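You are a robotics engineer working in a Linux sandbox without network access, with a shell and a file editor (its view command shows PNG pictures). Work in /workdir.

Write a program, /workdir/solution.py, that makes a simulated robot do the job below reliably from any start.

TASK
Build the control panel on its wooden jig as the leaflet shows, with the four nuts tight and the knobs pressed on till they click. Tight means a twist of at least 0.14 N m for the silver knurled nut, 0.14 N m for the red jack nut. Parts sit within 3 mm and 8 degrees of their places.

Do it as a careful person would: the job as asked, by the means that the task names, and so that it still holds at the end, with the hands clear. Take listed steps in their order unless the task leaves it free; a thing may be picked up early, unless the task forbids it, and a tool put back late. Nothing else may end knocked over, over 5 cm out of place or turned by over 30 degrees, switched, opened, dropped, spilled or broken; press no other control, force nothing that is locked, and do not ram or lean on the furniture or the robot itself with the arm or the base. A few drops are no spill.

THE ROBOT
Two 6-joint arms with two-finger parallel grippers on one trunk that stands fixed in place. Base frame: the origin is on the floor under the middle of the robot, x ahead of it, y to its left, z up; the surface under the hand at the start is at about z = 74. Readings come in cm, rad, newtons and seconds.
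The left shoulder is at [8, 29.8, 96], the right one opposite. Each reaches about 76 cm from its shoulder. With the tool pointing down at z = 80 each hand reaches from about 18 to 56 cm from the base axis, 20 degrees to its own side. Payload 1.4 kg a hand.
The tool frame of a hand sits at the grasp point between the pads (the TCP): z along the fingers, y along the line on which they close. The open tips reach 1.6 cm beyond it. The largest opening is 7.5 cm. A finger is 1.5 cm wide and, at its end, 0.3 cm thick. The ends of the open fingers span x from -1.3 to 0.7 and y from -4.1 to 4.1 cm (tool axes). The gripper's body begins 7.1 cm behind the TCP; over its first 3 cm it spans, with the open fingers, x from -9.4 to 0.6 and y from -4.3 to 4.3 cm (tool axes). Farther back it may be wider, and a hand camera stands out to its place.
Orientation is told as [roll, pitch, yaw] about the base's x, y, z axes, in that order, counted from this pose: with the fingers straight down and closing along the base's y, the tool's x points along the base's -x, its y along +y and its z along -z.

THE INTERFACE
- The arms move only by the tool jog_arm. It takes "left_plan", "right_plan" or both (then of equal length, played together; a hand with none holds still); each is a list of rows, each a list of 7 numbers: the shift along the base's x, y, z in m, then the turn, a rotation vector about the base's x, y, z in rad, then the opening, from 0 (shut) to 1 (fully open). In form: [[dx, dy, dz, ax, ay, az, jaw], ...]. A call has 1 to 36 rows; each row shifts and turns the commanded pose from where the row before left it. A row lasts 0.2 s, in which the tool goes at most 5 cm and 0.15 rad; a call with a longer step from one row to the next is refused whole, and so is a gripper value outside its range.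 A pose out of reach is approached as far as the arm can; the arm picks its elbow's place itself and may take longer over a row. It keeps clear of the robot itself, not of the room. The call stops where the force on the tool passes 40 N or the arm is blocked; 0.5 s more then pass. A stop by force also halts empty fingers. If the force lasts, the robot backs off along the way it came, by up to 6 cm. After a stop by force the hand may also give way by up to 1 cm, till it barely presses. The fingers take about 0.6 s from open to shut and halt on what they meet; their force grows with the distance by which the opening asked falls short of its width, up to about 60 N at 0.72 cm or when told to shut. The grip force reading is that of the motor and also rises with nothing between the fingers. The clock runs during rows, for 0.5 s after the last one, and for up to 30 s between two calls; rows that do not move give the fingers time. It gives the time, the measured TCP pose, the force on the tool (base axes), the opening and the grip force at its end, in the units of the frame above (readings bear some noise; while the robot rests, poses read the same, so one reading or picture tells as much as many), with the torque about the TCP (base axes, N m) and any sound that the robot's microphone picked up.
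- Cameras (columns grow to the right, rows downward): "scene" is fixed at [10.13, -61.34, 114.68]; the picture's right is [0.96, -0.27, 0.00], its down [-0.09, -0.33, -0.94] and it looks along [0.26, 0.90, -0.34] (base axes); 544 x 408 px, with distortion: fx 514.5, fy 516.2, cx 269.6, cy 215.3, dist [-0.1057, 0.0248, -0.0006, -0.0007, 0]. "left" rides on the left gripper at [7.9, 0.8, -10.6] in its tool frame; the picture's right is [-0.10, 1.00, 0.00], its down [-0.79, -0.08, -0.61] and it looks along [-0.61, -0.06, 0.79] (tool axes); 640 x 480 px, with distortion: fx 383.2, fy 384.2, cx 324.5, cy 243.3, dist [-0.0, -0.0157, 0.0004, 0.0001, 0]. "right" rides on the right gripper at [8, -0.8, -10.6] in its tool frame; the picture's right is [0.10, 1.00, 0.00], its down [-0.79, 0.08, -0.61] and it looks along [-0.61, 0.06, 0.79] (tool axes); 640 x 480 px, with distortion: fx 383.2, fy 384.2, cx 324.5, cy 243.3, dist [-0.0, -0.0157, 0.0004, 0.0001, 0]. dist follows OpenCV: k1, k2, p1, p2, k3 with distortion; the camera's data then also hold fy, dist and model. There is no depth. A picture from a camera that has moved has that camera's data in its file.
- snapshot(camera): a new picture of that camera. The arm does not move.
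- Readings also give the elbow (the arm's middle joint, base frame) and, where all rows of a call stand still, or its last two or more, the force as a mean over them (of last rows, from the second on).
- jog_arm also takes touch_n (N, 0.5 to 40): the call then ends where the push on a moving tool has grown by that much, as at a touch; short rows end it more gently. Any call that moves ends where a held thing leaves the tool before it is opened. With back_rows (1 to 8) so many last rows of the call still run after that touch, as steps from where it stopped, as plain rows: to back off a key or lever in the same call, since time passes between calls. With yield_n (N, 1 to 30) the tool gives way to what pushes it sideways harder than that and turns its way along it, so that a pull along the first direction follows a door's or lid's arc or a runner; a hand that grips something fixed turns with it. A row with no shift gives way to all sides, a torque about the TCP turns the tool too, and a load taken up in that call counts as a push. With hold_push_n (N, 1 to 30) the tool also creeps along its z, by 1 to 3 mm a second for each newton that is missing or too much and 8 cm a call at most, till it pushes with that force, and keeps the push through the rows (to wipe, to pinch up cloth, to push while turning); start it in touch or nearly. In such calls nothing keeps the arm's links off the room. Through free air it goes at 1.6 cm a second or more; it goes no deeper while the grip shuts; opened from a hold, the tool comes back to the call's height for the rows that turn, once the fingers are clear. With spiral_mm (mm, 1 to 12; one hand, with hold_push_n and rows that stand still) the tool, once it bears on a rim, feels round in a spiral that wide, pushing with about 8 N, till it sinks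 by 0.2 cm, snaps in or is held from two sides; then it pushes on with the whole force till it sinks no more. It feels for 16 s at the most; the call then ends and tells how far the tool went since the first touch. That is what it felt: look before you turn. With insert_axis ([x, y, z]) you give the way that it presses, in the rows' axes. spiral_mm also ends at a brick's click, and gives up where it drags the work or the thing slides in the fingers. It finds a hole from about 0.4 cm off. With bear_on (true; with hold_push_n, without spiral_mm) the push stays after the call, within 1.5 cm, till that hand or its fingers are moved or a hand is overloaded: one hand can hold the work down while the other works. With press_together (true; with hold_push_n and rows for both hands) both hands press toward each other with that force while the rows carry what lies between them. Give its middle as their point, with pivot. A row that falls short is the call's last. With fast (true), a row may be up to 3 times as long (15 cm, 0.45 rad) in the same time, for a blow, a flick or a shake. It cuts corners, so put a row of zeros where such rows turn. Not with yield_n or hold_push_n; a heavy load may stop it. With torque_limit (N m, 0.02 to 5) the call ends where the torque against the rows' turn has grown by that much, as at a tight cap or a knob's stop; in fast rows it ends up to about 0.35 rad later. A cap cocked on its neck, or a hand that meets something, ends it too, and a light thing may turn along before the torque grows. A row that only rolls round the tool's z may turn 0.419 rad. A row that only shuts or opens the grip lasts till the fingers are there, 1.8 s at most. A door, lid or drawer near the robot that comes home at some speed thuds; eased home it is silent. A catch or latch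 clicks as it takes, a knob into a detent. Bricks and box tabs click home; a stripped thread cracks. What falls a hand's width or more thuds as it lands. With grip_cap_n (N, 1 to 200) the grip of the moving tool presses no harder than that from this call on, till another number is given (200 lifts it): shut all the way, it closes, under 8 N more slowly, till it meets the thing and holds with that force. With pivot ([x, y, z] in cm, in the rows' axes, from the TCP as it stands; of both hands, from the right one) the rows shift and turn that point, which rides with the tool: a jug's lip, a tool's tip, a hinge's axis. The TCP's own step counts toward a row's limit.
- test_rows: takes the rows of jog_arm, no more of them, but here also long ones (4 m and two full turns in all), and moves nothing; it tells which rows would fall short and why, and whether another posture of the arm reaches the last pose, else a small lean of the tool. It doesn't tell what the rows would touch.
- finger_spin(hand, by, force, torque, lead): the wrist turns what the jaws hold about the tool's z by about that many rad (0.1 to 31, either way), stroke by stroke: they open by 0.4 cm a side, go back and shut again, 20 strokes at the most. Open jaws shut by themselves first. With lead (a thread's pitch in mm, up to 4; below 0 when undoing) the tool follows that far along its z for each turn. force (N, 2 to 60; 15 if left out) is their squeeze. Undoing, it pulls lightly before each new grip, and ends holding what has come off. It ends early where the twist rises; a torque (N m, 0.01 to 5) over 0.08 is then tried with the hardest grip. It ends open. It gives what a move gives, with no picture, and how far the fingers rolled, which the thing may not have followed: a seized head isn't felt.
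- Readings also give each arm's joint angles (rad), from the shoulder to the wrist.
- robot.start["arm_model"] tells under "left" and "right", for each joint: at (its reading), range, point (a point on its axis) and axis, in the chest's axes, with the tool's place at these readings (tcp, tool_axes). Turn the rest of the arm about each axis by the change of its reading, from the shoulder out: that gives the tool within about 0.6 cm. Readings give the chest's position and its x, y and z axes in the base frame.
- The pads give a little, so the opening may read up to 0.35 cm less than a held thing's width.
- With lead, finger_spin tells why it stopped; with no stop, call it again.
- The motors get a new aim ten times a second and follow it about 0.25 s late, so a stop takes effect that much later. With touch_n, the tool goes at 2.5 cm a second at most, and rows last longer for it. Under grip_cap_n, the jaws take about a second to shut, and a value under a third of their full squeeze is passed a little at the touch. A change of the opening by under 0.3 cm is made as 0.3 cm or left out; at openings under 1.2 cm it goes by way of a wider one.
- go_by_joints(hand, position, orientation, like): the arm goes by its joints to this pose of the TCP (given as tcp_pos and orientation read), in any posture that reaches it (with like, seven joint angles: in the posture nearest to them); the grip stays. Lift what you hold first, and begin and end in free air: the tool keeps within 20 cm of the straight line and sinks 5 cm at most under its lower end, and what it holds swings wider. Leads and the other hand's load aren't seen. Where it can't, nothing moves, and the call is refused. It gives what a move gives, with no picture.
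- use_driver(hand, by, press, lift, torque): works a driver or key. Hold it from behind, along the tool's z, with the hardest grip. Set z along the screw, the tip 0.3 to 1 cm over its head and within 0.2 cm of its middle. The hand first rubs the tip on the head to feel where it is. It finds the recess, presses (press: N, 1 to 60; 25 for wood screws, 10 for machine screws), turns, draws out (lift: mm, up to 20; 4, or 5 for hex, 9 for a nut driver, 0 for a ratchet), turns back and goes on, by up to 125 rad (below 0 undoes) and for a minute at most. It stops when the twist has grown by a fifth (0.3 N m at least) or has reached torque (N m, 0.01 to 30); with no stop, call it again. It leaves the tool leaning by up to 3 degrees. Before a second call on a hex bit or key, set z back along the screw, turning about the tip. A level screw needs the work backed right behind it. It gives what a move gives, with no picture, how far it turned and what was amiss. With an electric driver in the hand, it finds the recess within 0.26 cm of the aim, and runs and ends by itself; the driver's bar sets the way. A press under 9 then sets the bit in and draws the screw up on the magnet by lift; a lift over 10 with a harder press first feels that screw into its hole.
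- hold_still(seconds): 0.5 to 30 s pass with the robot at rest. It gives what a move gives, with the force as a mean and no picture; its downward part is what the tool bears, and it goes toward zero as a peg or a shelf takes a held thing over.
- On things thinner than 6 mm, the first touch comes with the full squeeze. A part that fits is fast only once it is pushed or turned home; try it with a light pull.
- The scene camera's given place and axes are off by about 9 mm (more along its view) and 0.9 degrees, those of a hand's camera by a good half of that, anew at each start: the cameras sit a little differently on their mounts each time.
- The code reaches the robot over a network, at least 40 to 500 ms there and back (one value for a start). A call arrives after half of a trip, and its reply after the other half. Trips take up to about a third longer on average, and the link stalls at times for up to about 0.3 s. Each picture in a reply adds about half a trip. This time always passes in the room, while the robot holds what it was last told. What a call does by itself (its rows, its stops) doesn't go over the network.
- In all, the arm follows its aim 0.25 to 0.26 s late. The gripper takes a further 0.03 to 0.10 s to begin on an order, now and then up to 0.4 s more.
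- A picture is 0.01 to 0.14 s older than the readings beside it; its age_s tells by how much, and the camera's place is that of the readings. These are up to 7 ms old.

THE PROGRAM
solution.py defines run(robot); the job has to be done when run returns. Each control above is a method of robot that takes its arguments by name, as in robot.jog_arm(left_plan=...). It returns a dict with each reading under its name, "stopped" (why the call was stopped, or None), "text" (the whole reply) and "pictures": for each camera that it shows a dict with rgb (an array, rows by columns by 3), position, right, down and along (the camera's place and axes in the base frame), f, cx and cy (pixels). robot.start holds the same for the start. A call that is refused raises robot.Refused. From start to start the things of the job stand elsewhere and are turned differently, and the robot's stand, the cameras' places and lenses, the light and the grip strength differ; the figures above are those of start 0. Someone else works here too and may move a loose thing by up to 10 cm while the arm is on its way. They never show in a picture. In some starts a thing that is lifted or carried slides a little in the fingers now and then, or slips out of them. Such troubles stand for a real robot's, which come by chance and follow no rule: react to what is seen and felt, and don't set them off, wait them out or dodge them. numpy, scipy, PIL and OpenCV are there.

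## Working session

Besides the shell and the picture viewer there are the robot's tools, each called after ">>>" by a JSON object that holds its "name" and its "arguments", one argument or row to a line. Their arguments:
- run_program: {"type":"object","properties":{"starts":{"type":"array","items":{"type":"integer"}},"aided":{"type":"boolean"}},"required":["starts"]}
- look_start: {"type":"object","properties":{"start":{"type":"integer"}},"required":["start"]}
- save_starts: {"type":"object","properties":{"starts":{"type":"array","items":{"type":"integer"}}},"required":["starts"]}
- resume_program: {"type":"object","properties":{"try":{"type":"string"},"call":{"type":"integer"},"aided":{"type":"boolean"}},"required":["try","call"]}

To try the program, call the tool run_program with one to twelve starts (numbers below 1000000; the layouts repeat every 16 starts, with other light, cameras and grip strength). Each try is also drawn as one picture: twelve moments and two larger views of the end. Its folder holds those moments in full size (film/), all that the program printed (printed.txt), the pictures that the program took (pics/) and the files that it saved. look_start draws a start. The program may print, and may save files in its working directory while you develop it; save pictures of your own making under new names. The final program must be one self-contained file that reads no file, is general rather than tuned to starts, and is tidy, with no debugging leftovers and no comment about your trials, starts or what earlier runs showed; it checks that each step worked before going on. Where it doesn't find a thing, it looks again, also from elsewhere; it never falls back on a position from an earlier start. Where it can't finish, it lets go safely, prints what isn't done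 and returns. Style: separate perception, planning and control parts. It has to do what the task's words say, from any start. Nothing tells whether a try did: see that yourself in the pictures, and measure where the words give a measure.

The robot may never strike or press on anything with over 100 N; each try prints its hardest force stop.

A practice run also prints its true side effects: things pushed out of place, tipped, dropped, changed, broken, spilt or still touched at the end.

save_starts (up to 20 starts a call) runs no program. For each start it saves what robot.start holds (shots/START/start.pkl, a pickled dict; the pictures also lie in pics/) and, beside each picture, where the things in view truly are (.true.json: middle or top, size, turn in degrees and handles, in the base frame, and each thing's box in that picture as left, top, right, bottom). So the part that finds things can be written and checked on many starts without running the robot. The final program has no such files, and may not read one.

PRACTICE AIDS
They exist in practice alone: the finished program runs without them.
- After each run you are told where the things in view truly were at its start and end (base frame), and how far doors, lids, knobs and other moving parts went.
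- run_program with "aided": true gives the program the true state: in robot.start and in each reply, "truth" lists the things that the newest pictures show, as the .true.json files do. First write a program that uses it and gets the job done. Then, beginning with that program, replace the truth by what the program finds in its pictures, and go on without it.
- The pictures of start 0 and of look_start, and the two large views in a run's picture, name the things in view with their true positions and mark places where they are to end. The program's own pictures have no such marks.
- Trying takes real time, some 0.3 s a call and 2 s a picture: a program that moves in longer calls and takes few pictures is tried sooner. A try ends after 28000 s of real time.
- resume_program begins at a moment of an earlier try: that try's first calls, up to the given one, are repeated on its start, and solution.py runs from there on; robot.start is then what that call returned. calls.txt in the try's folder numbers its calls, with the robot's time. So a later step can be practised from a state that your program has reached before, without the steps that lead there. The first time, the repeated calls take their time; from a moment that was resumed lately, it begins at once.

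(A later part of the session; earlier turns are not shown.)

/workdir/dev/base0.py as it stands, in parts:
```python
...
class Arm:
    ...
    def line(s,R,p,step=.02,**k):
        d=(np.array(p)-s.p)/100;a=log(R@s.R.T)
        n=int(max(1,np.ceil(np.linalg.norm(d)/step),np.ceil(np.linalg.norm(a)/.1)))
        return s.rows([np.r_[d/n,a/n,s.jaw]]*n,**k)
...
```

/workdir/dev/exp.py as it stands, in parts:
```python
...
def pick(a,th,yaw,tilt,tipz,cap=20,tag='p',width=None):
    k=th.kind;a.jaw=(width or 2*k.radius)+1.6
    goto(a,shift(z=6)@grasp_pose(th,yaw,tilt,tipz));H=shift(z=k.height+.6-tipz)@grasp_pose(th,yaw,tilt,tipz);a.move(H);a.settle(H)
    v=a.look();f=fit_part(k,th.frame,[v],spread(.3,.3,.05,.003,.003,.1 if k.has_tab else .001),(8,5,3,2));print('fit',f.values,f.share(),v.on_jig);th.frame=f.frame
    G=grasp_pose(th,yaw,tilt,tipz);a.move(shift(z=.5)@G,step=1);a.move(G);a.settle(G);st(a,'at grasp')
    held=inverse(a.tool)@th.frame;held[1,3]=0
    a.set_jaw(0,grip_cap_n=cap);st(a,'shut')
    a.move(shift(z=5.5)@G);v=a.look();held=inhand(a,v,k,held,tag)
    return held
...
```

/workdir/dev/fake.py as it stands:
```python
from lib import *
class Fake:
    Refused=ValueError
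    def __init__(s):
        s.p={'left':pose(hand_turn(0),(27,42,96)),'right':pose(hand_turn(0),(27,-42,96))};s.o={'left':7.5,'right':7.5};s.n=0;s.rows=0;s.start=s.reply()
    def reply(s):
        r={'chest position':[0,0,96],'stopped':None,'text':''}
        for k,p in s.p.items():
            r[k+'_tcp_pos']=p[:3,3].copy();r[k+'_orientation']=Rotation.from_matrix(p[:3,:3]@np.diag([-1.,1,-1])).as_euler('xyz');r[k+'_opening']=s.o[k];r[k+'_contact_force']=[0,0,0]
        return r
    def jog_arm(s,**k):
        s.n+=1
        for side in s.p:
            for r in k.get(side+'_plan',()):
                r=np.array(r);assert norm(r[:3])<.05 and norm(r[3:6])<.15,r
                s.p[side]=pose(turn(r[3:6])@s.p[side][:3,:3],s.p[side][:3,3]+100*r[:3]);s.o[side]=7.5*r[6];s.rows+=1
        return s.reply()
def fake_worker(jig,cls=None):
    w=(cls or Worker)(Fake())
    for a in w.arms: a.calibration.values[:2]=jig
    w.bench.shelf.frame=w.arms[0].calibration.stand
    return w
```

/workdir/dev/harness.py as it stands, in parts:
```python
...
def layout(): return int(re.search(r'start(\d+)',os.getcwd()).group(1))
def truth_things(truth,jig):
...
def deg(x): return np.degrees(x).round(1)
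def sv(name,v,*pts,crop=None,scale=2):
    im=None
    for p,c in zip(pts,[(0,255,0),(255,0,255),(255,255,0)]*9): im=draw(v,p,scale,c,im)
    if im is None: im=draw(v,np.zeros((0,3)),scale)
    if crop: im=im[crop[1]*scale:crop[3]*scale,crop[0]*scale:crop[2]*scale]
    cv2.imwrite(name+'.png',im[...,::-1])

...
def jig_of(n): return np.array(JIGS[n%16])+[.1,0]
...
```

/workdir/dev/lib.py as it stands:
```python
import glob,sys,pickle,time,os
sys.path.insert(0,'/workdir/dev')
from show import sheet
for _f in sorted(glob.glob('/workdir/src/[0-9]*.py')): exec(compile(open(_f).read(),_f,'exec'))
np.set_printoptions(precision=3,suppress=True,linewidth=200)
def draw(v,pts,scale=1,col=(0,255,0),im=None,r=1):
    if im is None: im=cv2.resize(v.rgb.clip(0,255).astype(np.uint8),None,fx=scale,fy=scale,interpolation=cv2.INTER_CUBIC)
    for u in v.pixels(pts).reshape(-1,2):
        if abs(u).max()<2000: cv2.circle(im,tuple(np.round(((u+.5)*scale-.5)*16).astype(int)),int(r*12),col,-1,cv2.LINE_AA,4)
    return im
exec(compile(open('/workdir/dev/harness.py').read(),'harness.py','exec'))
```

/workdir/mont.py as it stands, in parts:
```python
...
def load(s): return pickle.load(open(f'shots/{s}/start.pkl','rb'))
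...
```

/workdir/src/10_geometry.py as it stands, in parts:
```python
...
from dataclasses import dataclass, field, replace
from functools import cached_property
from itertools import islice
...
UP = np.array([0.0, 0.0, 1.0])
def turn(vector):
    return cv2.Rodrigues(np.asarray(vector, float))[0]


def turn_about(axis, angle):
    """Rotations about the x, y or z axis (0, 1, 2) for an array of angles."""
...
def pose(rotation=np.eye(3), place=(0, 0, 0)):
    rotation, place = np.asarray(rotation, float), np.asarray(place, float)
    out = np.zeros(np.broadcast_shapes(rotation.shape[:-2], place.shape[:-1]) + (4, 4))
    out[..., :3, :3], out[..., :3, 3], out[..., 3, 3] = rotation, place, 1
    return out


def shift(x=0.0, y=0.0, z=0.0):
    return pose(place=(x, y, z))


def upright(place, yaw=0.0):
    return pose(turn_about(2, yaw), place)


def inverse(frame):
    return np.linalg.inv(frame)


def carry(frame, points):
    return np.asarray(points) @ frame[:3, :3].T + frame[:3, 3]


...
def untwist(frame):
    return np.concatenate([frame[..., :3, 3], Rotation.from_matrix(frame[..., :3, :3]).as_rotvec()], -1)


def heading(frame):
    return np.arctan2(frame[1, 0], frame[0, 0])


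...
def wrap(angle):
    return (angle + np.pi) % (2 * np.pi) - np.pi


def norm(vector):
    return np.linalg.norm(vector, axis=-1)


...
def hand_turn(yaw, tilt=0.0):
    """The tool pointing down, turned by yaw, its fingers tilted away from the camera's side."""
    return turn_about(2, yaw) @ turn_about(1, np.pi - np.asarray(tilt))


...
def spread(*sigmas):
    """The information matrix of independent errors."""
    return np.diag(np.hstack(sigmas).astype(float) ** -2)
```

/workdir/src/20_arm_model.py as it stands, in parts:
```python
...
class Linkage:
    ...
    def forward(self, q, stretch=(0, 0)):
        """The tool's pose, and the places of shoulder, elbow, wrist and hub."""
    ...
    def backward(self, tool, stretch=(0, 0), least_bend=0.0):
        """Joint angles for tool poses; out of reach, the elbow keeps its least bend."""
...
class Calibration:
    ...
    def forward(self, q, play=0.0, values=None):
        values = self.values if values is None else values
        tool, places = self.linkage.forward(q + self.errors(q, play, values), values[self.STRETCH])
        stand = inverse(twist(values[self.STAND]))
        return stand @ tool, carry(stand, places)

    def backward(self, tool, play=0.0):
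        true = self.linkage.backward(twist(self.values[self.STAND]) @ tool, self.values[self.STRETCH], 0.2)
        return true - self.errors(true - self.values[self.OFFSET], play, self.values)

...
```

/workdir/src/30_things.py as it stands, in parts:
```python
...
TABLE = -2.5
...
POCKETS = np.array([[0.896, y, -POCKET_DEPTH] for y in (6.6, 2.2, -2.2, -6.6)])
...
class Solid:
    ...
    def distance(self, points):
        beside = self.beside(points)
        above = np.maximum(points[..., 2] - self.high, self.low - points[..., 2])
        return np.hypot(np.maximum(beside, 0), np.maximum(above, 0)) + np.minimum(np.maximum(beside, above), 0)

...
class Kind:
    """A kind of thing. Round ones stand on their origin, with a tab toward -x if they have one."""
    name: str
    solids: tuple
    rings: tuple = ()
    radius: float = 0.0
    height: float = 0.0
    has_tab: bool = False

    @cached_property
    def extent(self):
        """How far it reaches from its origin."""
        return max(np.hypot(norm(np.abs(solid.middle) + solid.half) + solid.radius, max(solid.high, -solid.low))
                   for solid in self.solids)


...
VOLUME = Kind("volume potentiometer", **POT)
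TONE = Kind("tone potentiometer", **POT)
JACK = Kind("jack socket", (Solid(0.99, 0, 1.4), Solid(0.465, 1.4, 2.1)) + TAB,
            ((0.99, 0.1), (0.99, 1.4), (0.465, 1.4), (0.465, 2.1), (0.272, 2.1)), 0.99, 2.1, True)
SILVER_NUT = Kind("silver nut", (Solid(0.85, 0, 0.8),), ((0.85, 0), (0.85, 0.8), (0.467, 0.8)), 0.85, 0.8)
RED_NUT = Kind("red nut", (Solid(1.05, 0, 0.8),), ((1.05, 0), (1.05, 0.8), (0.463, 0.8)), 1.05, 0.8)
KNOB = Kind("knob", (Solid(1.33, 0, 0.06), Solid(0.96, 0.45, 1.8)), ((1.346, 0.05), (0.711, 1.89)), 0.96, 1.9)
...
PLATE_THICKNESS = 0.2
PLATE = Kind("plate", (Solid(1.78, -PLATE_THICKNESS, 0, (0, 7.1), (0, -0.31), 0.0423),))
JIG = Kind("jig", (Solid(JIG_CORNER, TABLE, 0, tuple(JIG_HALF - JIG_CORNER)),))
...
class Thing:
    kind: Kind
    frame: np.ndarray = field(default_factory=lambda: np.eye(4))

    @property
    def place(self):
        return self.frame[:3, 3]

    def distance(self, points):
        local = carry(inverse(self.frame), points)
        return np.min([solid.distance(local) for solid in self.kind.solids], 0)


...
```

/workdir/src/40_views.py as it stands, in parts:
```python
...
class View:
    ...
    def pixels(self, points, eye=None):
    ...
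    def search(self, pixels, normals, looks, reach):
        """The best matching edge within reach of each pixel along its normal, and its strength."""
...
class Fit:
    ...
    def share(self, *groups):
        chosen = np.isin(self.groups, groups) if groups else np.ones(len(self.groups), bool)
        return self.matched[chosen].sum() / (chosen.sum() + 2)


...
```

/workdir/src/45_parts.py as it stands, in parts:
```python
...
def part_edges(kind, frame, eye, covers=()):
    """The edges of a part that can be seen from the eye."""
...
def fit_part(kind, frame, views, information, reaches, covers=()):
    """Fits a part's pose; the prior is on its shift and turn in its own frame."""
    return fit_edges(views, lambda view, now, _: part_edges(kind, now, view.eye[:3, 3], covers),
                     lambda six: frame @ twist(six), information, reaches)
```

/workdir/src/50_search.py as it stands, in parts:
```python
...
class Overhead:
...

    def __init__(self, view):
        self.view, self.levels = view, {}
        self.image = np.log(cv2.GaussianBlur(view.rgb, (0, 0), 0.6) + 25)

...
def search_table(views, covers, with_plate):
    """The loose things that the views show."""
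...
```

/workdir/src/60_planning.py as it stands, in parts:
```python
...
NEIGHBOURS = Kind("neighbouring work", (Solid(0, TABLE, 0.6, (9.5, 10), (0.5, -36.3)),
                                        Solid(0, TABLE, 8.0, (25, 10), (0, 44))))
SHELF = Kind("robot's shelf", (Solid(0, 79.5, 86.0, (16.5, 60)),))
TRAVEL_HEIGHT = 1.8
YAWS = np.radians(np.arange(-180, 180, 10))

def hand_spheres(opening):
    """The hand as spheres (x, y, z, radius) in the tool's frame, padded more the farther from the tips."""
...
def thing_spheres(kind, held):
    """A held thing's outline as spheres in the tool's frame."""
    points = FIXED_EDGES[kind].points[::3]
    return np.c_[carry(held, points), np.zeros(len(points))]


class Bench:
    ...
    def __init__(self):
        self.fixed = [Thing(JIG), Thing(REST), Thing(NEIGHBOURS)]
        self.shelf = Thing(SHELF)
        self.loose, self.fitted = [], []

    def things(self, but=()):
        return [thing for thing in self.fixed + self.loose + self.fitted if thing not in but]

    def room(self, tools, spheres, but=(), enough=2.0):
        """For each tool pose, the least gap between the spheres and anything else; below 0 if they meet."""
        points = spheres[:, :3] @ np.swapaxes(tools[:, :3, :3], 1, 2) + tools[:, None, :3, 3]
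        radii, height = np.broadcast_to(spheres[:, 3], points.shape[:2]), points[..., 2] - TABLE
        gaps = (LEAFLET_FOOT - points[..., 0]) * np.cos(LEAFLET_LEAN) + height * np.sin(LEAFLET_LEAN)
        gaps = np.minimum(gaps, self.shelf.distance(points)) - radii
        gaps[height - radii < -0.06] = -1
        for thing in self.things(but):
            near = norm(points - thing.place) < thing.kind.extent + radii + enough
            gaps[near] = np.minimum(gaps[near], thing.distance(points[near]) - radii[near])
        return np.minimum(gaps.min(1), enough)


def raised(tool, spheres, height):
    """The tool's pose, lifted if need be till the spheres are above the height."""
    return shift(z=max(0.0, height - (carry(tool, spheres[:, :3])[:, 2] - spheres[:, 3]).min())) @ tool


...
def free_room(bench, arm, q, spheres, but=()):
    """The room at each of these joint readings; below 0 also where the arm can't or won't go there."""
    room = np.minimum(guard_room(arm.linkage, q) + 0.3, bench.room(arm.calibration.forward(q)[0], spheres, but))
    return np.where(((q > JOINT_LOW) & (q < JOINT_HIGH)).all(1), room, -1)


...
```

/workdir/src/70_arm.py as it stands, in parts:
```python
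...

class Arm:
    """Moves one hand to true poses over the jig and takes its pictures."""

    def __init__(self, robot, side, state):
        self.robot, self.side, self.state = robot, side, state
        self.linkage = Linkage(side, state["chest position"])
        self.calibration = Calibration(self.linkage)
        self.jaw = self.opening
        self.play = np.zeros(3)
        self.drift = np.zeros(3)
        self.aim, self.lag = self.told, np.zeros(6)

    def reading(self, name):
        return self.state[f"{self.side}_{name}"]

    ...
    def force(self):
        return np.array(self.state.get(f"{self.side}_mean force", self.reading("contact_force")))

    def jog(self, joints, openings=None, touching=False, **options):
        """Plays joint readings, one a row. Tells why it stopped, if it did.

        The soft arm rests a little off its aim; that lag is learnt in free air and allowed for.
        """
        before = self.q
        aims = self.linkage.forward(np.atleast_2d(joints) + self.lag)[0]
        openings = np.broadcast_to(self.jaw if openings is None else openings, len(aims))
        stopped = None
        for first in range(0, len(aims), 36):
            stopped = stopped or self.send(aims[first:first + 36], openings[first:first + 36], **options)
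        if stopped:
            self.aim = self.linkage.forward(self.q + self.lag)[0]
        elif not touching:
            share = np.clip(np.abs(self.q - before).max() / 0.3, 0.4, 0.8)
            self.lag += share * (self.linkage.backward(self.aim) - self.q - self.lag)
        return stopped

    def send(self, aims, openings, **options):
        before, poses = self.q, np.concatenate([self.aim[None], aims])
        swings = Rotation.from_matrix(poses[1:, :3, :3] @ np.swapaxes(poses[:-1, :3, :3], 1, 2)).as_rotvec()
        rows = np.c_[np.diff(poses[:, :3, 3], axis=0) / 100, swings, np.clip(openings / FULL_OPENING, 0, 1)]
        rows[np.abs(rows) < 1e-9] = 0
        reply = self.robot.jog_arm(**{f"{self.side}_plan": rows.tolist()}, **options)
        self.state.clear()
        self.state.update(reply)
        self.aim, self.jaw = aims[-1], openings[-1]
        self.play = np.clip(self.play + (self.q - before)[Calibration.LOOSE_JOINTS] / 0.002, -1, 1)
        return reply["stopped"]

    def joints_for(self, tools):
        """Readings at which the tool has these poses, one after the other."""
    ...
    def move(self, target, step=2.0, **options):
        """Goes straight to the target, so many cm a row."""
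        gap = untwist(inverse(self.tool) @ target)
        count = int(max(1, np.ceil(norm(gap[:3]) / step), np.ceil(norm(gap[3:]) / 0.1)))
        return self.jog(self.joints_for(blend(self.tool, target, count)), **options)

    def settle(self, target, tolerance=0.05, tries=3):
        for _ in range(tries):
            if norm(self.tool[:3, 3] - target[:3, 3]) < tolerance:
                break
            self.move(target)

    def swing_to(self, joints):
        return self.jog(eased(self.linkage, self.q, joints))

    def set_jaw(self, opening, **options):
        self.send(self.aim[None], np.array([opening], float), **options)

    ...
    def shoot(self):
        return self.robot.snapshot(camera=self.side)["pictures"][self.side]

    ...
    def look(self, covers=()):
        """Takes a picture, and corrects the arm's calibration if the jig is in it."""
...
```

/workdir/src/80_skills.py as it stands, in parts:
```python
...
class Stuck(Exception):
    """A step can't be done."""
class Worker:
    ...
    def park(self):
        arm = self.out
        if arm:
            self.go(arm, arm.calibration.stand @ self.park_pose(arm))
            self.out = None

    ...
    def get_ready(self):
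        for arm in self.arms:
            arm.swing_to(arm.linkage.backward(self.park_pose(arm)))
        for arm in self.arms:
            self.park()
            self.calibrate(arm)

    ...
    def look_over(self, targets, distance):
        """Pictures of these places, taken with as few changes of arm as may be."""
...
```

```bash
cd /workdir; cat > src/65_grips.py <<'E'
# ======================================================================================
# Planning: grips, transfers and strokes
# ======================================================================================

TILTS = np.radians(np.arange(-35, 46, 5))
TIP_HEIGHTS = {VOLUME: 0.7, TONE: 0.7, JACK: 0.7, SILVER_NUT: 0.1, RED_NUT: 0.1, KNOB: 0.55}
NUTS = (SILVER_NUT, RED_NUT)
LIFT = 4.5
FIRST_STROKE = 8  # steps of YAWS


@dataclass
class Transfer:
    """How a thing gets from where it is to its goal in one grip."""
    cost: float
    arm: object
    grip: np.ndarray  # the tool's pose in the thing's frame
    opening: float
    way_out: np.ndarray
    goal: np.ndarray


def round_grips(yaws, tilts, height):
    """Tool poses about an upright thing's axis, the lowest corner of the tips at this height."""
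    yaws, tilts = np.broadcast_arrays(yaws, tilts)
    axes, x = hand_turn(yaws, tilts), 0.5 * tilts - 0.05
    corner = np.maximum((FINGER_FRONT - x) * np.sin(tilts), (FINGER_BACK[0][0] - x) * np.sin(tilts))
    return pose(axes, (height + corner)[..., None] * UP - x[..., None] * axes[..., 0] - TIP * axes[..., 2])


def tilt_costs(tilts):
    return 2.5 * tilts ** 2 + 0.6 * np.maximum(-tilts, 0)


def plate_grips(frame):
    """Pinches across the plate with the tips level, as deep as the table lets them go."""
    level = upright(frame[:3, 3], heading(frame))
    grips, costs = [], []
    for y in (0.3, -1.1, 1.1, -2.2, 2.2, -3.3, 3.3, -4.4, 4.4):
        edges = carry(frame, [(-1.8, y, 0), (1.8, y, 0)])
        depth = min(0.6, edges[:, 2].min() - TABLE)
        middle = np.r_[edges.mean(0)[:2], edges[:, 2].min() - depth]
        for yaw in (np.pi / 2, -np.pi / 2):
            for tilt in np.radians([0, 10, 20, -10] if depth > 0.5 else [0]):
                grip = upright(middle, heading(level)) @ round_grips(yaw, tilt, 0)
                grips.append(inverse(frame) @ grip)
                costs.append(0.12 * abs(y - 0.3) + 2 * abs(tilt))
    return np.array([grips]), np.array(costs)


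def grips_for(thing):
    """Grips and their costs; those in one column differ only by the thing's symmetry."""
    if thing.kind is PLATE:
        return plate_grips(thing.frame)
    grips, costs = round_grips(YAWS[:, None], TILTS, TIP_HEIGHTS[thing.kind]), tilt_costs(TILTS)
    return (grips.reshape(1, -1, 4, 4), np.tile(costs, len(YAWS))) if thing.kind.has_tab else (grips, costs)


def visit_costs(bench, arm, tools, opening, but, way_out):
    """What speaks against coming down to these tool poses; infinite where arm or hand don't fit."""
    stops = pose(place=np.array([0, 0.2, 0.5, 1])[:, None] * np.asarray(way_out)[..., None, :]) @ tools[..., None, :, :]
    q = arm.calibration.backward(stops)
    slack = arm.calibration.slack(q).min(-1)
    room, good = np.full(slack.shape, -1.0), slack > 0.03
    if good.any():
        room[good] = free_room(bench, arm, q[good].reshape(-1, 6), hand_spheres(opening), but).reshape(-1, 4).min(1)
    costs = (0.04 / np.clip(slack, 0.03, 0.4) + 0.25 / np.clip(room, 0.1, 1.0)
             + 0.3 * np.abs(q[..., 0, 4] - np.pi / 2) + 0.05 * np.abs(q[..., 0, 5]))
    return np.where(room > 0.1, costs, np.inf)


def worst_on_stroke(costs, steps):
    """For each yaw (the first axis), the worst cost met on a clockwise stroke from there."""
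    return np.max([np.roll(costs, k, 0) for k in range(steps + 1)], 0)


def plan_transfer(bench, arms, thing, goal, touched=(), whim=0.0):
    """The best way to take a thing to the goal, or None. Near the goal, the tips may come close to `touched`."""
    grips, grip_costs = grips_for(thing)
    grip_costs = grip_costs + whim * bench.chance.random(len(grip_costs))
    picks, plans = thing.frame @ grips, []
    slanted = picks[..., :3, 2] * LIFT / np.minimum(picks[..., 2:3, 2], -0.5)
    for arm in arms:
        opening = thing.kind.width + 1.2
        puts = visit_costs(bench, arm, goal @ grips, opening, [thing, *touched], 3 * UP)
        if thing.kind in NUTS and touched:
            puts = worst_on_stroke(puts, FIRST_STROKE)
        for way_out, extra in ((np.broadcast_to(LIFT * UP, slanted.shape), 0), (slanted, 0.3)):
            if min((plan.cost for plan in plans if plan.arm is arm), default=np.inf) < 2:
                break
            takes = visit_costs(bench, arm, picks, opening, [thing], way_out)
            total = takes.min(0) + puts.min(0) + grip_costs + extra
            k = total.argmin()
            take, put = takes[:, k].argmin(), puts[:, k].argmin()
            plans.append(Transfer(total[k], arm, grips[take, k], opening, way_out[take, k],
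                                  goal @ grips[put, k] @ inverse(grips[take, k])))
    best = min(plans, key=lambda plan: plan.cost)
    return best if np.isfinite(best.cost) else None


def plan_strokes(bench, arms, kind, seat, touched, whim=0.0):
    """The arm, its grip at the start of a stroke and the stroke's length, for turning a nut down."""
    grips, choices = round_grips(YAWS[:, None], TILTS, 0.22), []
    for arm in arms:
        costs = visit_costs(bench, arm, seat @ grips, kind.width + 1.0, touched, 2.5 * UP) + tilt_costs(TILTS)
        for steps in range(5, 20):
            total = worst_on_stroke(costs, steps) + 18 / steps + whim * bench.chance.random(len(TILTS))
            start = np.unravel_index(total.argmin(), total.shape)
            choices.append((total[start], arm, grips[start], steps * (YAWS[1] - YAWS[0])))
    best = min(choices, key=lambda choice: choice[0])
    return best[1:] if np.isfinite(best[0]) else None


def free_spots(bench, but):
    """Places on the table with room around them and within easy reach, the best first."""
    spots = np.array([(x, y, TABLE) for x in range(-16, 14) for y in range(-20, 21)], float)
    room = np.min([thing.distance(spots + 0.3 * UP) for thing in bench.things(but)], 0)
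    ahead, beside, _ = carry(inverse(bench.shelf.frame), spots).T
    costs = 0.6 * np.maximum(4.5 - room, 0) + 0.1 * np.maximum(np.abs(ahead - 37) - 3, 0) + 0.02 * np.abs(beside)
    chosen = []
    for k in np.argsort(costs):
        if room[k] > 2.8 and ahead[k] > 25 and len(chosen) < 4 and all(norm(spots[k] - spot) > 4 for spot in chosen):
            chosen.append(spots[k])
    return chosen


E
python - <<'E'
import re
p='/workdir/src/30_things.py';s=open(p).read()
s=s.replace('''    @cached_property
    def extent(self):''','''    @property
    def width(self):
        """What the fingers take between them."""
        return 2 * self.radius

    @cached_property
    def extent(self):''')
s=s.replace('(0, 7.1), (0, -0.31), 0.0423),))','(0, 7.1), (0, -0.31), 0.0423),), radius=1.9)')
open(p,'w').write(s)
p='/workdir/src/60_planning.py';s=open(p).read()
s=s.replace('''        self.loose, self.fitted = [], []
''','''        self.loose, self.fitted = [], []
        self.chance = np.random.default_rng(0)
''')
s=s.replace('''        for thing in self.things(but):
            near = norm(points - thing.place) < thing.kind.extent + radii + enough
            gaps[near] = np.minimum(gaps[near], thing.distance(points[near]) - radii[near])
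        return np.minimum(gaps.min(1), enough)
''','''        low = height - radii < TALLEST + enough
        points, radii, low_gaps = points[low], radii[low], gaps[low]
        for thing in self.things(but):
            near = np.abs(points[:, 1] - thing.place[1]) < thing.kind.extent + radii + enough
            near[near] = np.abs(points[near, 0] - thing.place[0]) < thing.kind.extent + radii[near] + enough
            low_gaps[near] = np.minimum(low_gaps[near], thing.distance(points[near]) - radii[near])
        gaps[low] = low_gaps
        return np.minimum(gaps.min(1), enough)
''')
s=s.replace("TRAVEL_HEIGHT = 1.8\n","TRAVEL_HEIGHT, TALLEST = 1.8, 10.5\n")
s=s.replace("def room(self, tools, spheres, but=(), enough=2.0)","def room(self, tools, spheres, but=(), enough=1.2)")
open(p,'w').write(s)
E
cat > dev/p1.py <<'E'
from fake import *
SE=[upright(p) for p in POCKETS]
def desc(p,th):
    if p is None: return 'NONE'
    T=th.frame@p.grip;return f"{p.arm.side[0]}{p.cost:.1f}/t{np.degrees(np.arcsin(-T[2,0])):.0f}{'s' if norm(p.way_out[:2])>.01 else ''}"
seen=set()
for d in sorted(glob.glob('/workdir/runs/01[47]*'))[::-1]:
    if not os.path.exists(d+'/survey.pkl'): continue
    n=int(re.search(r'start(\d+)',d).group(1))%16
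    if n in seen or n%2!=int(sys.argv[1]): continue
    seen.add(n);F=pickle.load(open(d+'/found.pkl','rb'));w=fake_worker(jig_of(n));b=w.bench;b.loose=F;t0=time.time();out=[]
    def take(kind,goal,touched):
        c=[t for t in b.loose if t.kind is kind]
        if not c: out.append('miss');return
        th=c[0];p=plan_transfer(b,w.arms,th,goal,touched);out.append(desc(p,th));b.loose.remove(th);th.frame=goal;b.fitted.append(th);return th
    P=[take(k,s,[b.fixed[0]]) for k,s in zip((VOLUME,VOLUME,TONE,JACK),SE)];out.append('|')
    pl=take(PLATE,upright((.896,0,1)),[b.fixed[0]]);out.append('|');N=[]
    for k,kind in enumerate([SILVER_NUT]*3+[RED_NUT]):
        N.append(take(kind,shift(z=1.6+.45)@SE[k],[pl,P[k]]));
        if N[-1]: N[-1].frame=shift(z=1.6)@SE[k]
        s=plan_strokes(b,w.arms,kind,shift(z=1.6)@SE[k],[pl,P[k],N[-1]]);out[-1]+=f"({s[0].side[0]}{np.degrees(np.arcsin(-s[1][2,0])):.0f},{s[2]:.1f})" if s else '(NONE)'
    out.append('|')
    for k in range(3): take(KNOB,shift(z=2.55)@SE[k],[pl,P[k],N[k]])
    print(n,f'{time.time()-t0:.0f}s',*out)
E
cd dev; (python p1.py 0 > o0.txt 2>&1 &  python p1.py 1 > o1.txt 2>&1; wait); cat o0.txt o1.txt | sort -n
```

```text
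0 26s l0.7/t0 l0.7/t0 l0.8/t0 l0.8/t0 | l1.5/t0 | l1.8/t-20(l0,3.3) l0.8/t5(l0,3.3) l0.8/t0(l0,3.3) r0.8/t0(l0,3.3) | l0.7/t0 l0.7/t5 l0.8/t0
1 25s l0.7/t0 l0.8/t0 l0.9/t0 l0.8/t0 | l0.8/t0 | l0.9/t0(l0,3.3) r1.0/t10(l0,3.3) r0.9/t5(l0,3.3) l1.2/t20(r0,3.3) | l0.7/t0 r1.0/t15 l0.8/t10
2 23s l0.8/t0 l1.0/t0 l0.9/t5 l1.0/t10 | l0.9/t0 | l0.8/t0(l0,3.3) l0.8/t0(l0,3.3) r1.0/t15(l5,3.3) l2.2/t35(r5,3.3) | l0.7/t5 l1.4/t25 r1.2/t20
3 21s r0.8/t10 l1.4/t20 r2.2/t30 r0.8/t0 | r4.9/t0 | r0.9/t5(r5,3.3) r1.0/t0(r0,3.3) r0.7/t0(r0,3.3) r0.7/t0(r0,3.3) | r0.8/t0 r1.1/t20 r0.7/t5
4 29s r1.4/t-10 l1.3/t20 r0.9/t5 l1.4/t0 | r0.8/t0 | l0.8/t0(l0,3.3) l2.4/t0(r0,3.3) r0.8/t0(r0,3.3) r0.7/t0(r0,3.3) | r0.8/t5 r0.8/t10 l1.5/t-5
5 23s l0.8/t0 l0.9/t5 r0.9/t5 l1.5/t25 | l1.5/t10 | l0.8/t5(l0,3.3) r1.0/t10(l5,3.3) r1.4/t25(r5,3.3) r0.8/t0(r0,3.3) | l1.1/t15 r1.2/t20 l1.2/t10
6 16s l0.8/t0 l2.1/t-20 r1.9/t35 l4.0/t45 | l1.8/t20 | l1.5/t20(l10,3.3) l1.2/t15(l10,3.3) r1.1/t15(r10,3.3) NONE(r10,3.3) | l1.3/t25 r1.2/t20 r1.3/t20
7 23s r0.8/t0 l2.2/t30 r1.0/t0 r2.4/t35 | NONE | r0.8/t5(r0,3.3) r0.8/t0(r0,3.3) r0.7/t0(r0,3.3) r1.0/t0(r0,3.3) | l0.8/t0 r0.7/t5 r0.7/t0
8 21s l0.9/t0 l1.2/t20 r1.0/t0 r0.8/t5 | r2.5/t0 | r1.0/t10(l5,3.3) r1.1/t15(r5,3.3) r1.2/t10(r0,3.3) r0.8/t0(r0,3.3) | r1.1/t20 r0.8/t10 r1.7/t25
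9 22s r1.1/t20 l0.9/t0 r0.9/t0 l1.2/t20 | r1.3/t0 | r0.9/t5(l0,3.3) r0.8/t0(r0,3.3) r1.2/t-10(r0,3.3) r1.0/t0(r0,3.3) | r0.8/t5 l1.1/t20 r0.7/t0
10 24s l0.7/t0 NONE l0.9/t0 l0.8/t0 | l0.8/t0 | l0.8/t0(l0,3.3) l0.8/t0(l0,3.3) l0.9/t0(l0,3.3) l1.1/t-5(l0,3.3) | l0.7/t0 r1.1/t20 r0.9/t0
11 27s l0.8/t0 l0.9/t10 l1.5/t-5 r0.9/t0 | NONE | r0.7/t0(r0,3.3) r2.2/t-20s(r0,3.3) r0.7/t0(r0,3.3) miss(r0,3.3) | r0.7/t0 r0.8/t0 r0.7/t0
12 22s l0.8/t5 l0.8/t0 l0.8/t0 l0.8/t0 | l0.9/t0 | l1.2/t-5(l0,3.3) l0.8/t0(l0,3.3) r1.0/t10(l0,3.3) l0.8/t0(l0,3.3) | l0.7/t0 l0.8/t0 l0.8/t0
13 8s l0.8/t0 l1.4/t25 NONE NONE | l1.4/t10 | l2.4/t35(l5,3.3) l1.3/t20(l5,3.3) r1.4/t25(l10,3.3) l1.3/t20(r15,2.6) | l0.8/t10 l0.9/t10 r1.7/t35
14 14s l0.9/t10 r1.6/t20 l2.2/t-15 l2.0/t-15 | l2.3/t10 | l0.9/t10(l10,3.3) r1.3/t20(l10,3.3) NONE(r10,3.3) r0.9/t10(r10,3.3) | l0.9/t0 r1.3/t25 r1.0/t15
15 32s l0.7/t0 l0.8/t0 NONE l0.8/t0 | NONE | l1.3/t5(l0,3.3) r1.1/t5(l0,3.3) r0.8/t0(l0,3.3) l0.7/t0(r0,3.3) | l0.8/t5 r0.8/t10 r0.8/t5
```

```bash
cd /workdir; cat >> src/50_search.py <<'E'
# ======================================================================================
# Perception: closer looks
# ======================================================================================

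def measure_again(thing, view, covers):
    """The best fit of a loose thing near where it was last seen."""
    if thing.kind is PLATE:
        information = spread(0.3, 0.3, 0.08, 0.02, 0.05, 0.04)
    else:
        information = spread(0.3, 0.3, 0.04, 0.003, 0.003, 0.06 if thing.kind.has_tab else 0.001)
    return max((fit_part(thing.kind, thing.frame, [view], information, reaches, covers)
                for reaches in ((6, 4, 3, 2), (14, 8, 5, 3, 2))), key=Fit.share)


def measure_held(kind, held, view, covers, doubt=1.0):
    """The best fit of a thing between the fingers; the pads leave it free only in their own plane."""
    turnable = kind.has_tab or kind is PLATE
    axes = np.kron(np.eye(2), turn_about(2, np.arctan2(-held[1, 0], held[1, 1])))
    information = axes @ spread(0.15 * doubt, 0.04, 0.06 * doubt, 0.01 + 0.03 * (kind is PLATE), 0.03 * doubt,
                                0.08 if turnable else 0.001) @ axes.T
    reaches = (5, 3, 2, 2) if doubt <= 1 else (14, 8, 5, 3, 2, 2)
    fits = [fit_part(kind, view.tool @ held @ upright((0, 0, 0), yaw), [view], information, reaches, covers)
            for yaw in ((0, -0.14, 0.14, -0.28, 0.28) if kind.has_tab else (0,))]
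    return max(fits, key=lambda fit: fit.share() + fit.share(TAB_EDGE))


def measure_seated(kind, seat, view, covers, heights=(0.0,)):
    """The best fit of a thing at its seat or, by one of these heights, above it."""
    information = spread(0.06, 0.06, 0.15, 0.03, 0.03, 0.05 if kind.has_tab or kind is PLATE else 0.001)
    return max((fit_part(kind, shift(z=z) @ seat, [view], information, (5, 3, 2, 2), covers) for z in heights), key=Fit.share)


E
python - <<'E'
p='/workdir/src/70_arm.py';s=open(p).read()
s=s.replace('''class Arm:
''','''class Mishap(Exception):
    """Something went otherwise than planned; the step may be tried again."""


class Arm:
''',1)
s=s.replace('''        self.aim, self.lag = self.told, np.zeros(6)
''','''        self.aim, self.lag = self.told, np.zeros(6)
        self.sounds = []
''')
s=s.replace('''"""Plays joint readings, one a row. Tells why it stopped, if it did.
''','''"""Plays joint readings, one a row. Tells whether a limit that was asked for ended the move.
''')
s=s.replace('''            self.aim = self.linkage.forward(self.q + self.lag)[0]
        elif not''','''            self.aim = self.told
            if "asked" not in stopped:
                raise Mishap(stopped)
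        elif not''')
s=s.replace('''        return stopped

    def send''','''        return bool(stopped)

    def send''')
s=s.replace('''        self.aim, self.jaw = aims[-1], openings[-1]
''','''        self.aim, self.jaw = aims[-1], openings[-1]
        self.sounds += [line for line in reply["text"].splitlines() if line.startswith("heard")]
''')
s=s.replace('''    def swing_to''','''    def come_down(self, target, way_out):
        """Ends a move at the target, the last bit so gently that the tips may meet something."""
        near = shift(*0.6 * way_out / way_out[2]) @ target
        self.move(near, step=1.2)
        self.settle(near, 0.08, 2)
        self.move(target, step=0.3, touching=True)

    def swing_to''')
open(p,'w').write(s)
E
cat > src/85_handling.py <<'E'
# ======================================================================================
# Control: taking things and putting them down
# ======================================================================================

GRIP_FORCES = {VOLUME: 25, TONE: 25, JACK: 25, PLATE: 30, SILVER_NUT: 30, RED_NUT: 30, KNOB: 45}
SURE = 0.55  # the share of its edges that a thing has to show


class Handler(Worker):
    """Carries one thing at a time: `load` is that thing and `held` its pose in the tool's frame."""

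    def __init__(self, robot):
        super().__init__(robot)
        self.load = self.held = None
        self.whim = 0.0

    def covers(self, but=()):
        return [thing for thing in self.bench.things(but) if thing.kind is not NEIGHBOURS]

    def survey(self):
        views = self.look_over(SURVEY, 25)
        self.bench.loose = []
        with_plate = all(thing.kind is not PLATE for thing in self.bench.fitted)
        self.bench.loose = search_table(views, self.covers() + [self.bench.shelf], with_plate)

    def look_again(self, thing):
        """Measures a thing from close by. Tells whether all around it is as it was known."""
        view = self.out.look(self.covers())
        fit = measure_again(thing, view, self.covers([thing]))
        if fit.share() < SURE:
            self.bench.loose.remove(thing)
            raise Mishap(f"the {thing.kind.name} is no longer where it was")
        moved, thing.frame = norm(fit.frame[:3, 3] - thing.place), fit.frame
        newcomers = search_table([view], self.covers(), False)
        self.bench.loose += newcomers
        return moved < 0.6 and not newcomers

    def pick(self, thing, plan):
        """Takes the thing up; False if the plan has to be made anew."""
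        arm, before = plan.arm, thing.frame
        arm.jaw = plan.opening
        self.go(arm, shift(*plan.way_out) @ before @ plan.grip)
        if not self.look_again(thing):
            return False
        tool = (upright(np.r_[thing.place[:2], 0], heading(thing.frame))
                @ inverse(upright(np.r_[before[:2, 3], 0], heading(before))) @ before @ plan.grip)
        arm.come_down(tool, plan.way_out)
        held = inverse(arm.tool) @ thing.frame
        held[1, 3] = (inverse(tool) @ thing.frame)[1, 3]
        arm.set_jaw(0, grip_cap_n=GRIP_FORCES[thing.kind])
        if abs(arm.opening - thing.kind.width + 0.15) > 0.4:
            arm.set_jaw(plan.opening)
            raise Mishap(f"the fingers missed the {thing.kind.name}")
        self.bench.loose.remove(thing)
        self.load, self.held = thing, held
        arm.move(shift(*plan.way_out) @ tool, step=1.0)
        self.look_at_load()
        return True

    def look_at_load(self):
        """Measures how the load sits in the fingers."""
        arm, kind = self.out, self.load.kind
        view = arm.look(self.covers() + [Thing(kind, arm.tool @ self.held)])
        fit = measure_held(kind, self.held, view, self.covers())
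        if fit.share() < 0.75:
            fit = max(fit, measure_held(kind, self.held, view, self.covers(), 3.0), key=Fit.share)
        if fit.share() < 0.45 or arm.opening < 0.5:
            raise Mishap(f"the {kind.name} doesn't sit in the fingers as it should")
        self.held = inverse(view.tool) @ fit.frame

    def carry_to(self, frame):
        arm = self.out
        spheres = np.vstack([hand_spheres(arm.opening), thing_spheres(self.load.kind, self.held)])
        self.go(arm, frame @ inverse(self.held), spheres)

    def move_load(self, frame, step=0.3):
        self.out.move(frame @ inverse(self.held), step=step, touching=True)

    def height_over(self, frame):
        return (self.out.tool @ self.held)[2, 3] - frame[2, 3]

    def release(self, frame):
        """Leaves the load at this pose and draws back."""
        arm, thing = self.out, self.load
        arm.set_jaw(thing.kind.width + 1.2)
        thing.frame, self.load = frame, None
        self.bench.loose.append(thing)
        arm.move(shift(z=3) @ arm.tool, step=1.0)
        return thing

    def put_down(self, frame):
        self.carry_to(shift(z=2) @ frame)
        self.look_at_load()
        self.out.come_down(shift(z=-0.08) @ frame @ inverse(self.held), UP)
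        return self.release(frame)

    def plan_relay(self, thing):
        """A transfer to a free place from which the thing is easy to take."""
        height = PLATE_THICKNESS if thing.kind is PLATE else 0
        for spot in free_spots(self.bench, [thing]):
            for yaw in (0, 1, -1, 2, -2, 3) if thing.kind.has_tab else (0,):
                plan = plan_transfer(self.bench, self.arms, thing, upright(spot + height * UP, yaw), whim=self.whim)
                if plan:
                    return plan
        return None

    def fetch(self, kind, goal, touched):
        """Takes up a thing of this kind in a grip that suits the goal. Gives the goal, turned as suits the grip."""
        for _ in range(8):
            if all(thing.kind is not kind for thing in self.bench.loose):
                self.survey()
            options = []
            for thing in (thing for thing in self.bench.loose if thing.kind is kind):
                plan = plan_transfer(self.bench, self.arms, thing, goal, touched, self.whim)
                options.append((plan.cost if plan else np.inf, thing, plan))
                if options[-1][0] < 1.5:
                    break
            if not options:
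                raise Mishap(f"no {kind.name} is to be seen")
            cost, thing, plan = min(options, key=lambda option: option[0])
            relay = self.plan_relay(thing) if cost > 2.0 and kind is not PLATE else None
            if relay:
                if self.pick(thing, relay):
                    self.put_down(relay.goal)
            elif not plan:
                raise Mishap(f"the {kind.name} can't be reached")
            elif self.pick(thing, plan):
                return plan.goal
        raise Mishap(f"the {kind.name} can't be taken")

    def recover(self):
        """After a mishap: empties the hand and lifts it clear."""
        arm = self.out
        if self.load and arm.opening > 0.5:
            raise NotImplementedError
        self.load = None
        arm.move(raised(arm.tool, hand_spheres(arm.opening), TRAVEL_HEIGHT + 2), step=1.0)


E
cat > src/90_job.py <<'E'
# ======================================================================================
# Control: the job
# ======================================================================================

PLATE_SEAT = upright((POCKETS[0, 0], 0, 1.0))
NUT_SEATS = upright(POCKETS * [1, 1, 0] + UP)
NUT_STARTS = {SILVER_NUT: 0.6, RED_NUT: 0.45}  # above the seat, where the thread takes
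SHAFT_TOP, KNOB_SEAT = 3.0, 1.95
TWIST, THREAD_PITCH = 0.26, 0.1


class Builder(Handler):
    """The leaflet's steps."""

    def near(self, place):
        """The fitted things that the tips may come close to when working at this place."""
        return [thing for thing in self.bench.fitted if thing.kind is PLATE or norm(thing.place[:2] - place[:2]) < 1]

    def hover(self, frame):
        """Holds the load at this pose, measured anew."""
        self.out.move(shift(z=0.3) @ frame @ inverse(self.held), step=1.0)
        self.look_at_load()
        self.out.move(frame @ inverse(self.held))
        self.out.settle(frame @ inverse(self.held), 0.04, 3)

    def feel_round(self, frame, radius):
        """Rubs the load round this pose, twice, rocking it about its axis."""
        part = np.arange(1, 17) / 16
        sway = radius * np.sqrt(np.abs(np.sin(np.pi * part)))
        rock = 0.01 if self.load.kind is PLATE else 0.04
        way = frame @ upright(np.c_[sway * np.cos(4 * np.pi * part), sway * np.sin(4 * np.pi * part), 0 * part],
                              rock * np.sin(6 * np.pi * part))
        self.out.jog(self.out.joints_for(way @ inverse(self.held)), touching=True)

    def work_in(self, goal, rim, radii):
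        """Lowers the load past a rim so high above the goal, feeling round where it doesn't sink."""
        for _ in range(3):
            self.hover(shift(z=rim + 0.3) @ goal)
            for radius in radii:
                if radius:
                    self.move_load(shift(z=rim - 0.3) @ goal)
                    self.feel_round(shift(z=rim - 0.3) @ goal, radius)
                self.move_load(shift(z=rim - 0.7) @ goal, 0.2)
                if self.height_over(goal) < rim - 0.38:
                    return
        raise Mishap(f"the {self.load.kind.name} doesn't go in")

    def see_seated(self, kind, seat, heights=(0.0,)):
        """The thing's pose if the hand's camera shows it at or above its seat, else None."""
        covers = [thing for thing in self.covers() if thing.kind is not kind or norm(thing.place - seat[:3, 3]) > 1.5]
        fit = measure_seated(kind, seat, self.out.look(self.covers()), covers, heights)
        return fit.frame if fit.share() > SURE else None

    def accept(self, thing, seat, tolerance=0.2):
        """Counts the thing as fitted if it is seen to be at its seat."""
        frame = self.see_seated(thing.kind, seat, (0, 0.3))
        if frame is None or norm(frame[:3, 3] - seat[:3, 3]) > tolerance or norm(untwist(inverse(seat) @ frame)[3:]) > 0.12:
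            raise Mishap(f"the {thing.kind.name} isn't at its place")
        self.bench.loose.remove(thing)
        self.bench.fitted.append(thing)
        thing.frame = seat

    def seat_part(self, kind, k):
        seat = upright(POCKETS[k])
        self.fetch(kind, seat, [self.bench.jig])
        self.carry_to(shift(z=2.4) @ seat)
        self.work_in(seat, POCKET_DEPTH, (0.1, 0.2, 0.3))
        self.accept(self.release(seat), seat)

    def lay_plate(self):
        self.fetch(PLATE, PLATE_SEAT, [self.bench.jig])
        self.carry_to(shift(z=3.6) @ PLATE_SEAT)
        self.work_in(PLATE_SEAT, 2.2, (0, 0.15, 0.3))
        self.work_in(PLATE_SEAT, 0.62, (0, 0.08, 0.16))
        self.accept(self.release(PLATE_SEAT), PLATE_SEAT)

    def stroke(self, grip, start, length, sink=0.0, **options):
        """Turns the hand clockwise about a nut's axis. Gives how far it got and whether the twist stopped it."""
        arm, part = self.out, np.linspace(0, 1, int(np.ceil(abs(length) / options.pop("step", 0.13))) + 1)[1:]
        way = start @ upright(np.outer(-sink * part, UP), -length * part) @ grip
        stopped = arm.jog(arm.joints_for(way), touching=True, **options)
        turned = -heading(inverse(start) @ arm.tool @ inverse(grip))
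        return length / 2 + wrap(turned - length / 2), stopped

    def start_nut(self, kind, k):
        """Sets a nut on its thread and gives it a first turn."""
        start = shift(z=NUT_STARTS[kind]) @ NUT_SEATS[k]
        goal = self.fetch(kind, start, self.near(POCKETS[k]))
        self.carry_to(shift(z=2.6) @ goal)
        if kind is SILVER_NUT:
            self.work_in(goal, SHAFT_TOP - goal[2, 3], (0, 0.15, 0.3))
        self.hover(shift(z=0.35) @ goal)
        self.move_load(shift(z=-0.2) @ goal, 0.2)
        self.stroke(inverse(self.held), shift(z=-0.2) @ goal, 1.3, torque_limit=TWIST)
        return self.release(start)

    def tighten(self, nut, k):
        """Turns a nut down, stroke by stroke, till the twist stops two strokes in a row early."""
        seat, wide = NUT_SEATS[k], nut.kind.width + 1.0
        plan = plan_strokes(self.bench, self.arms, nut.kind, seat, self.near(POCKETS[k]) + [nut], self.whim)
        if not plan:
            raise Mishap("the nut can't be reached")
        arm, grip, length = plan
        arm.jaw = wide
        self.go(arm, shift(z=2.5) @ seat @ grip)
        arm.look(self.covers())
        start, firm, left = shift(z=0.1) @ seat, 0, 2 * np.pi * (NUT_STARTS[nut.kind] / THREAD_PITCH + 2)
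        arm.come_down(start @ grip, UP)
        while firm < 2 and left > 0:
            arm.set_jaw(0, grip_cap_n=45)
            try:
                turned, stopped = self.stroke(grip, start, min(length, 1.2) if firm else length, 0.1,
                                              step=0.06 if firm else 0.13, torque_limit=TWIST)
            finally:
                arm.set_jaw(wide)
            firm, left = (firm + 1 if turned < 0.6 else firm or 0.5) if stopped else 0, left - max(turned, 0.5)
            self.stroke(grip, start @ upright((0, 0, 0), -turned), -turned)
            arm.settle(start @ grip, 0.07, 1)
        arm.move(shift(z=2.5) @ start @ grip, step=1.0)
        if firm < 2:
            raise Mishap("the nut doesn't get tight")
        self.accept(nut, seat)

    def fit_nut(self, kind, k):
        self.tighten(self.start_nut(kind, k), k)

    def press_knob(self, k):
        goal = self.fetch(KNOB, upright(np.r_[POCKETS[k, :2], KNOB_SEAT]), self.near(POCKETS[k]))
        arm = self.out
        self.carry_to(shift(z=2.4) @ goal)
        arm.sounds.clear()
        self.work_in(goal, SHAFT_TOP - KNOB_SEAT, (0, 0.15, 0.3))
        for depth in np.arange(0.3, 2.4, 0.25):
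            if any("snap" in sound or "click" in sound for sound in arm.sounds) or arm.force[2] > 32:
                break
            self.move_load(shift(z=-depth) @ goal)
        clicked = any("snap" in sound or "click" in sound for sound in arm.sounds)
        self.move_load(goal)
        knob = self.release(goal)
        if not clicked:
            raise Mishap("the knob didn't click")
        self.accept(knob, goal, 0.3)

    def steps(self):
        yield from ((f"{kind.name} in pocket {k + 1}", partial(self.seat_part, kind, k))
                    for k, kind in enumerate((VOLUME, VOLUME, TONE, JACK)))
        yield "plate", self.lay_plate
        yield from ((f"{kind.name} at hole {k + 1}", partial(self.fit_nut, kind, k))
                    for k, kind in enumerate((SILVER_NUT,) * 3 + (RED_NUT,)))
        yield from ((f"knob on shaft {k + 1}", partial(self.press_knob, k)) for k in range(3))

    def persist(self, step):
        for attempt in range(6):
            self.whim = 0.3 * attempt
            try:
                return step()
            except Mishap as mishap:
                print(f"Trying again: {mishap}")
                self.recover()
        raise Stuck("too many mishaps")


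def run(robot):
    builder = Builder(robot)
    undone = list(builder.steps())
    try:
        builder.get_ready()
        while undone:
            builder.persist(undone[0][1])
            undone.pop(0)
    except Stuck as stuck:
        print(f"Stopped, as {stuck}. Not done:", ", ".join(name for name, _ in undone))
    else:
        print("The control panel is built.")
    builder.park()
E
sed -i 's/from functools import cached_property/from functools import cached_property, partial/' src/10_geometry.py
python - <<'E'
p='/workdir/src/60_planning.py';s=open(p).read()
s=s.replace("        self.fixed = [Thing(JIG), Thing(REST), Thing(NEIGHBOURS)]\n","        self.jig, self.rest = Thing(JIG), Thing(REST)\n        self.fixed = [self.jig, self.rest, Thing(NEIGHBOURS)]\n")
open(p,'w').write(s)
E
cat > dev/trace.py <<'E'
# development only: wraps the program with a log (log.txt), pictures of fits and checkpoints
from lib import *
import lib,functools,traceback
LOG=[None];R=[None];B=[None]
def log(*a):
    if LOG[0] is None: LOG[0]=open('log.txt','a',buffering=1)
    print(f'[{R[0].n}]',*a,file=LOG[0])
def f2(x,n=2): return '('+' '.join(f'{v:.{n}f}' for v in np.ravel(x))+')'
def six(T): d=untwist(T);return f2(d[:3])+f2(np.degrees(d[3:]),0)
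class Spy2(Spy):
    def __getattr__(s,name):
        if name.startswith('__'): raise AttributeError(name)
        f=getattr(s.r,name)
        def call(**k):
            x=f(**k);s.n+=1
            if x.get('truth') is not None: s.truth=x['truth']
            if x.get('stopped'): log('STOP',x['stopped'][:110])
            extra=[l for l in x.get('text','').split('\n') if l and not re.match(r'(left|right|time|chest|truth|stopped)',l)]
            if extra and name!='snapshot': log('TEXT',' | '.join(extra)[:200])
            return x
        return call
def true_near(kind,place):
    if not R[0].truth: return ''
    T=[t for t in truth_things(R[0].truth,jig_of(layout())) if t.kind is kind]
    if not T: return ''
    t=min(T,key=lambda t:norm(t.place-place));return t
def err(kind,frame):
    t=true_near(kind,frame[:3,3])
    return '' if not t else 'err'+f2(frame[:3,3]-t.place,1)+(f'{deg(wrap(heading(frame)-heading(t.frame))):.0f}' if kind.has_tab or kind is PLATE else '')
def shot(tag,kind,view,fit):
    p=carry(fit.frame,part_edges(kind,fit.frame,view.eye[:3,3]).points);n=f'{R[0].n:04}{tag}'
    c=np.clip(view.pixels(fit.frame[None,:3,3]+[0,0,.7])[0],(110,90),(530,390)).astype(int)
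    if kind is PLATE: sv(n,view,p,scale=1)
    else: sv(n,view,p,crop=(c[0]-105,c[1]-80,c[0]+105,c[1]+80),scale=3)
def after(cls,name,fn):
    old=getattr(cls,name)
    def new(*a,**k):
        r=old(*a,**k);fn(r,*a,**k);return r
    setattr(cls,name,new)
def before(cls,name,fn):
    old=getattr(cls,name)
    def new(*a,**k):
        fn(*a,**k);return old(*a,**k)
    setattr(cls,name,new)
def st(a): return f'F{f2(a.force,0)} M{a.reading("wrist_torque")[2]:.2f} o{a.opening:.2f}'
def pl(p,th):
    T=th.frame@p.grip;return f"{p.arm.side} cost {p.cost:.1f} yaw {deg(np.arctan2(-T[0,1],T[1,1])):.0f} tilt {np.degrees(np.arcsin(-T[2,0])):.0f} out{f2(p.way_out,1)}"
def install():
    after(lib,'measure_again',lambda f,th,v,c:(log(' again',f'{f.share():.2f}',f2(f.values[:3]),'jig',int(v.on_jig),err(th.kind,f.frame)),shot('a',th.kind,v,f)))
    after(lib,'measure_held',lambda f,k,h,v,c,d=1:(log(' held',f'{f.share():.2f}/{f.share(TAB_EDGE):.2f}',six(inverse(v.tool@h)@f.frame),'jig',int(v.on_jig),f2(B[0].out.drift),err(k,f.frame),'' if d==1 else 'LOOSE'),shot('h',k,v,f)))
    after(lib,'measure_seated',lambda f,k,s,v,c,h=0:(log(' seated',f'{f.share():.2f}',six(inverse(s)@f.frame),'jig',int(v.on_jig),err(k,f.frame)),shot('s',k,v,f)))
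    before(Handler,'pick',lambda s,th,p:log('pick',th.kind.name,f2(th.place,1),pl(p,th)))
    after(Arm,'come_down',lambda r,a,T,w:log(' down',f2((a.tool-T)[:3,3]),st(a)))
    after(Arm,'set_jaw',lambda r,a,o,**k:o==0 and k.get('grip_cap_n')!=45 and log(' shut',st(a)))
    after(Handler,'move_load',lambda r,s,T,*a:log('  load',f'z{T[2,3]:.2f}',six(inverse(upright(T[:3,3]))@s.out.tool@s.held@upright((0,0,0),-heading(T))),st(s.out)))
    before(Builder,'feel_round',lambda s,T,r:log('  round',r))
    after(Builder,'stroke',lambda r,s,g,T,l,*a,**k:l>0 and log('  stroke',f'{r[0]:.2f}/{l:.2f}',st(s.out)))
    after(lib,'plan_strokes',lambda r,*a:log('strokes',r and (r[0].side,deg(np.arcsin(-r[1][2,0])),round(r[2],1))))
    after(Handler,'survey',lambda r,s:log('survey',*[t.kind.name[:3]+f2(t.place,1) for t in s.bench.loose]))
    before(Mishap,'__init__',lambda s,*a:log('MISHAP',*a))
    def check(s,step):
        log('STEP',len(s.bench.fitted),f'cpu {time.process_time():.0f}');pickle.dump(s,open(f'ck_{R[0].n}.pkl','wb'))
    before(Builder,'persist',check)
def start(robot,ck=None):
    R[0]=Spy2(robot);install()
    if ck:
        b=pickle.load(open(ck,'rb'));R[0].n=int(re.search(r'ck_(\d+)',ck).group(1))
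        for a in b.arms: a.robot=R[0]
    else: b=Builder(R[0])
    B[0]=b;return b
def main(robot,ck=None,upto=12):
    b=start(robot,ck);undone=list(b.steps())[len(b.bench.fitted):upto]
    try:
        if not ck: b.get_ready()
        while undone: b.persist(undone[0][1]);undone.pop(0)
        print('done',R[0].n);b.park()
    except Exception as e: print('FAILED',undone[0][0] if undone else '',repr(e));log(traceback.format_exc())
E
cat > solution.py <<'E'
import sys; sys.path.insert(0,'/workdir/dev')
import trace_ as T
def run(robot): T.main(robot)
E
mv dev/trace.py dev/trace_.py; cd dev; python -c "import trace_"
```

```text
(no output)
```

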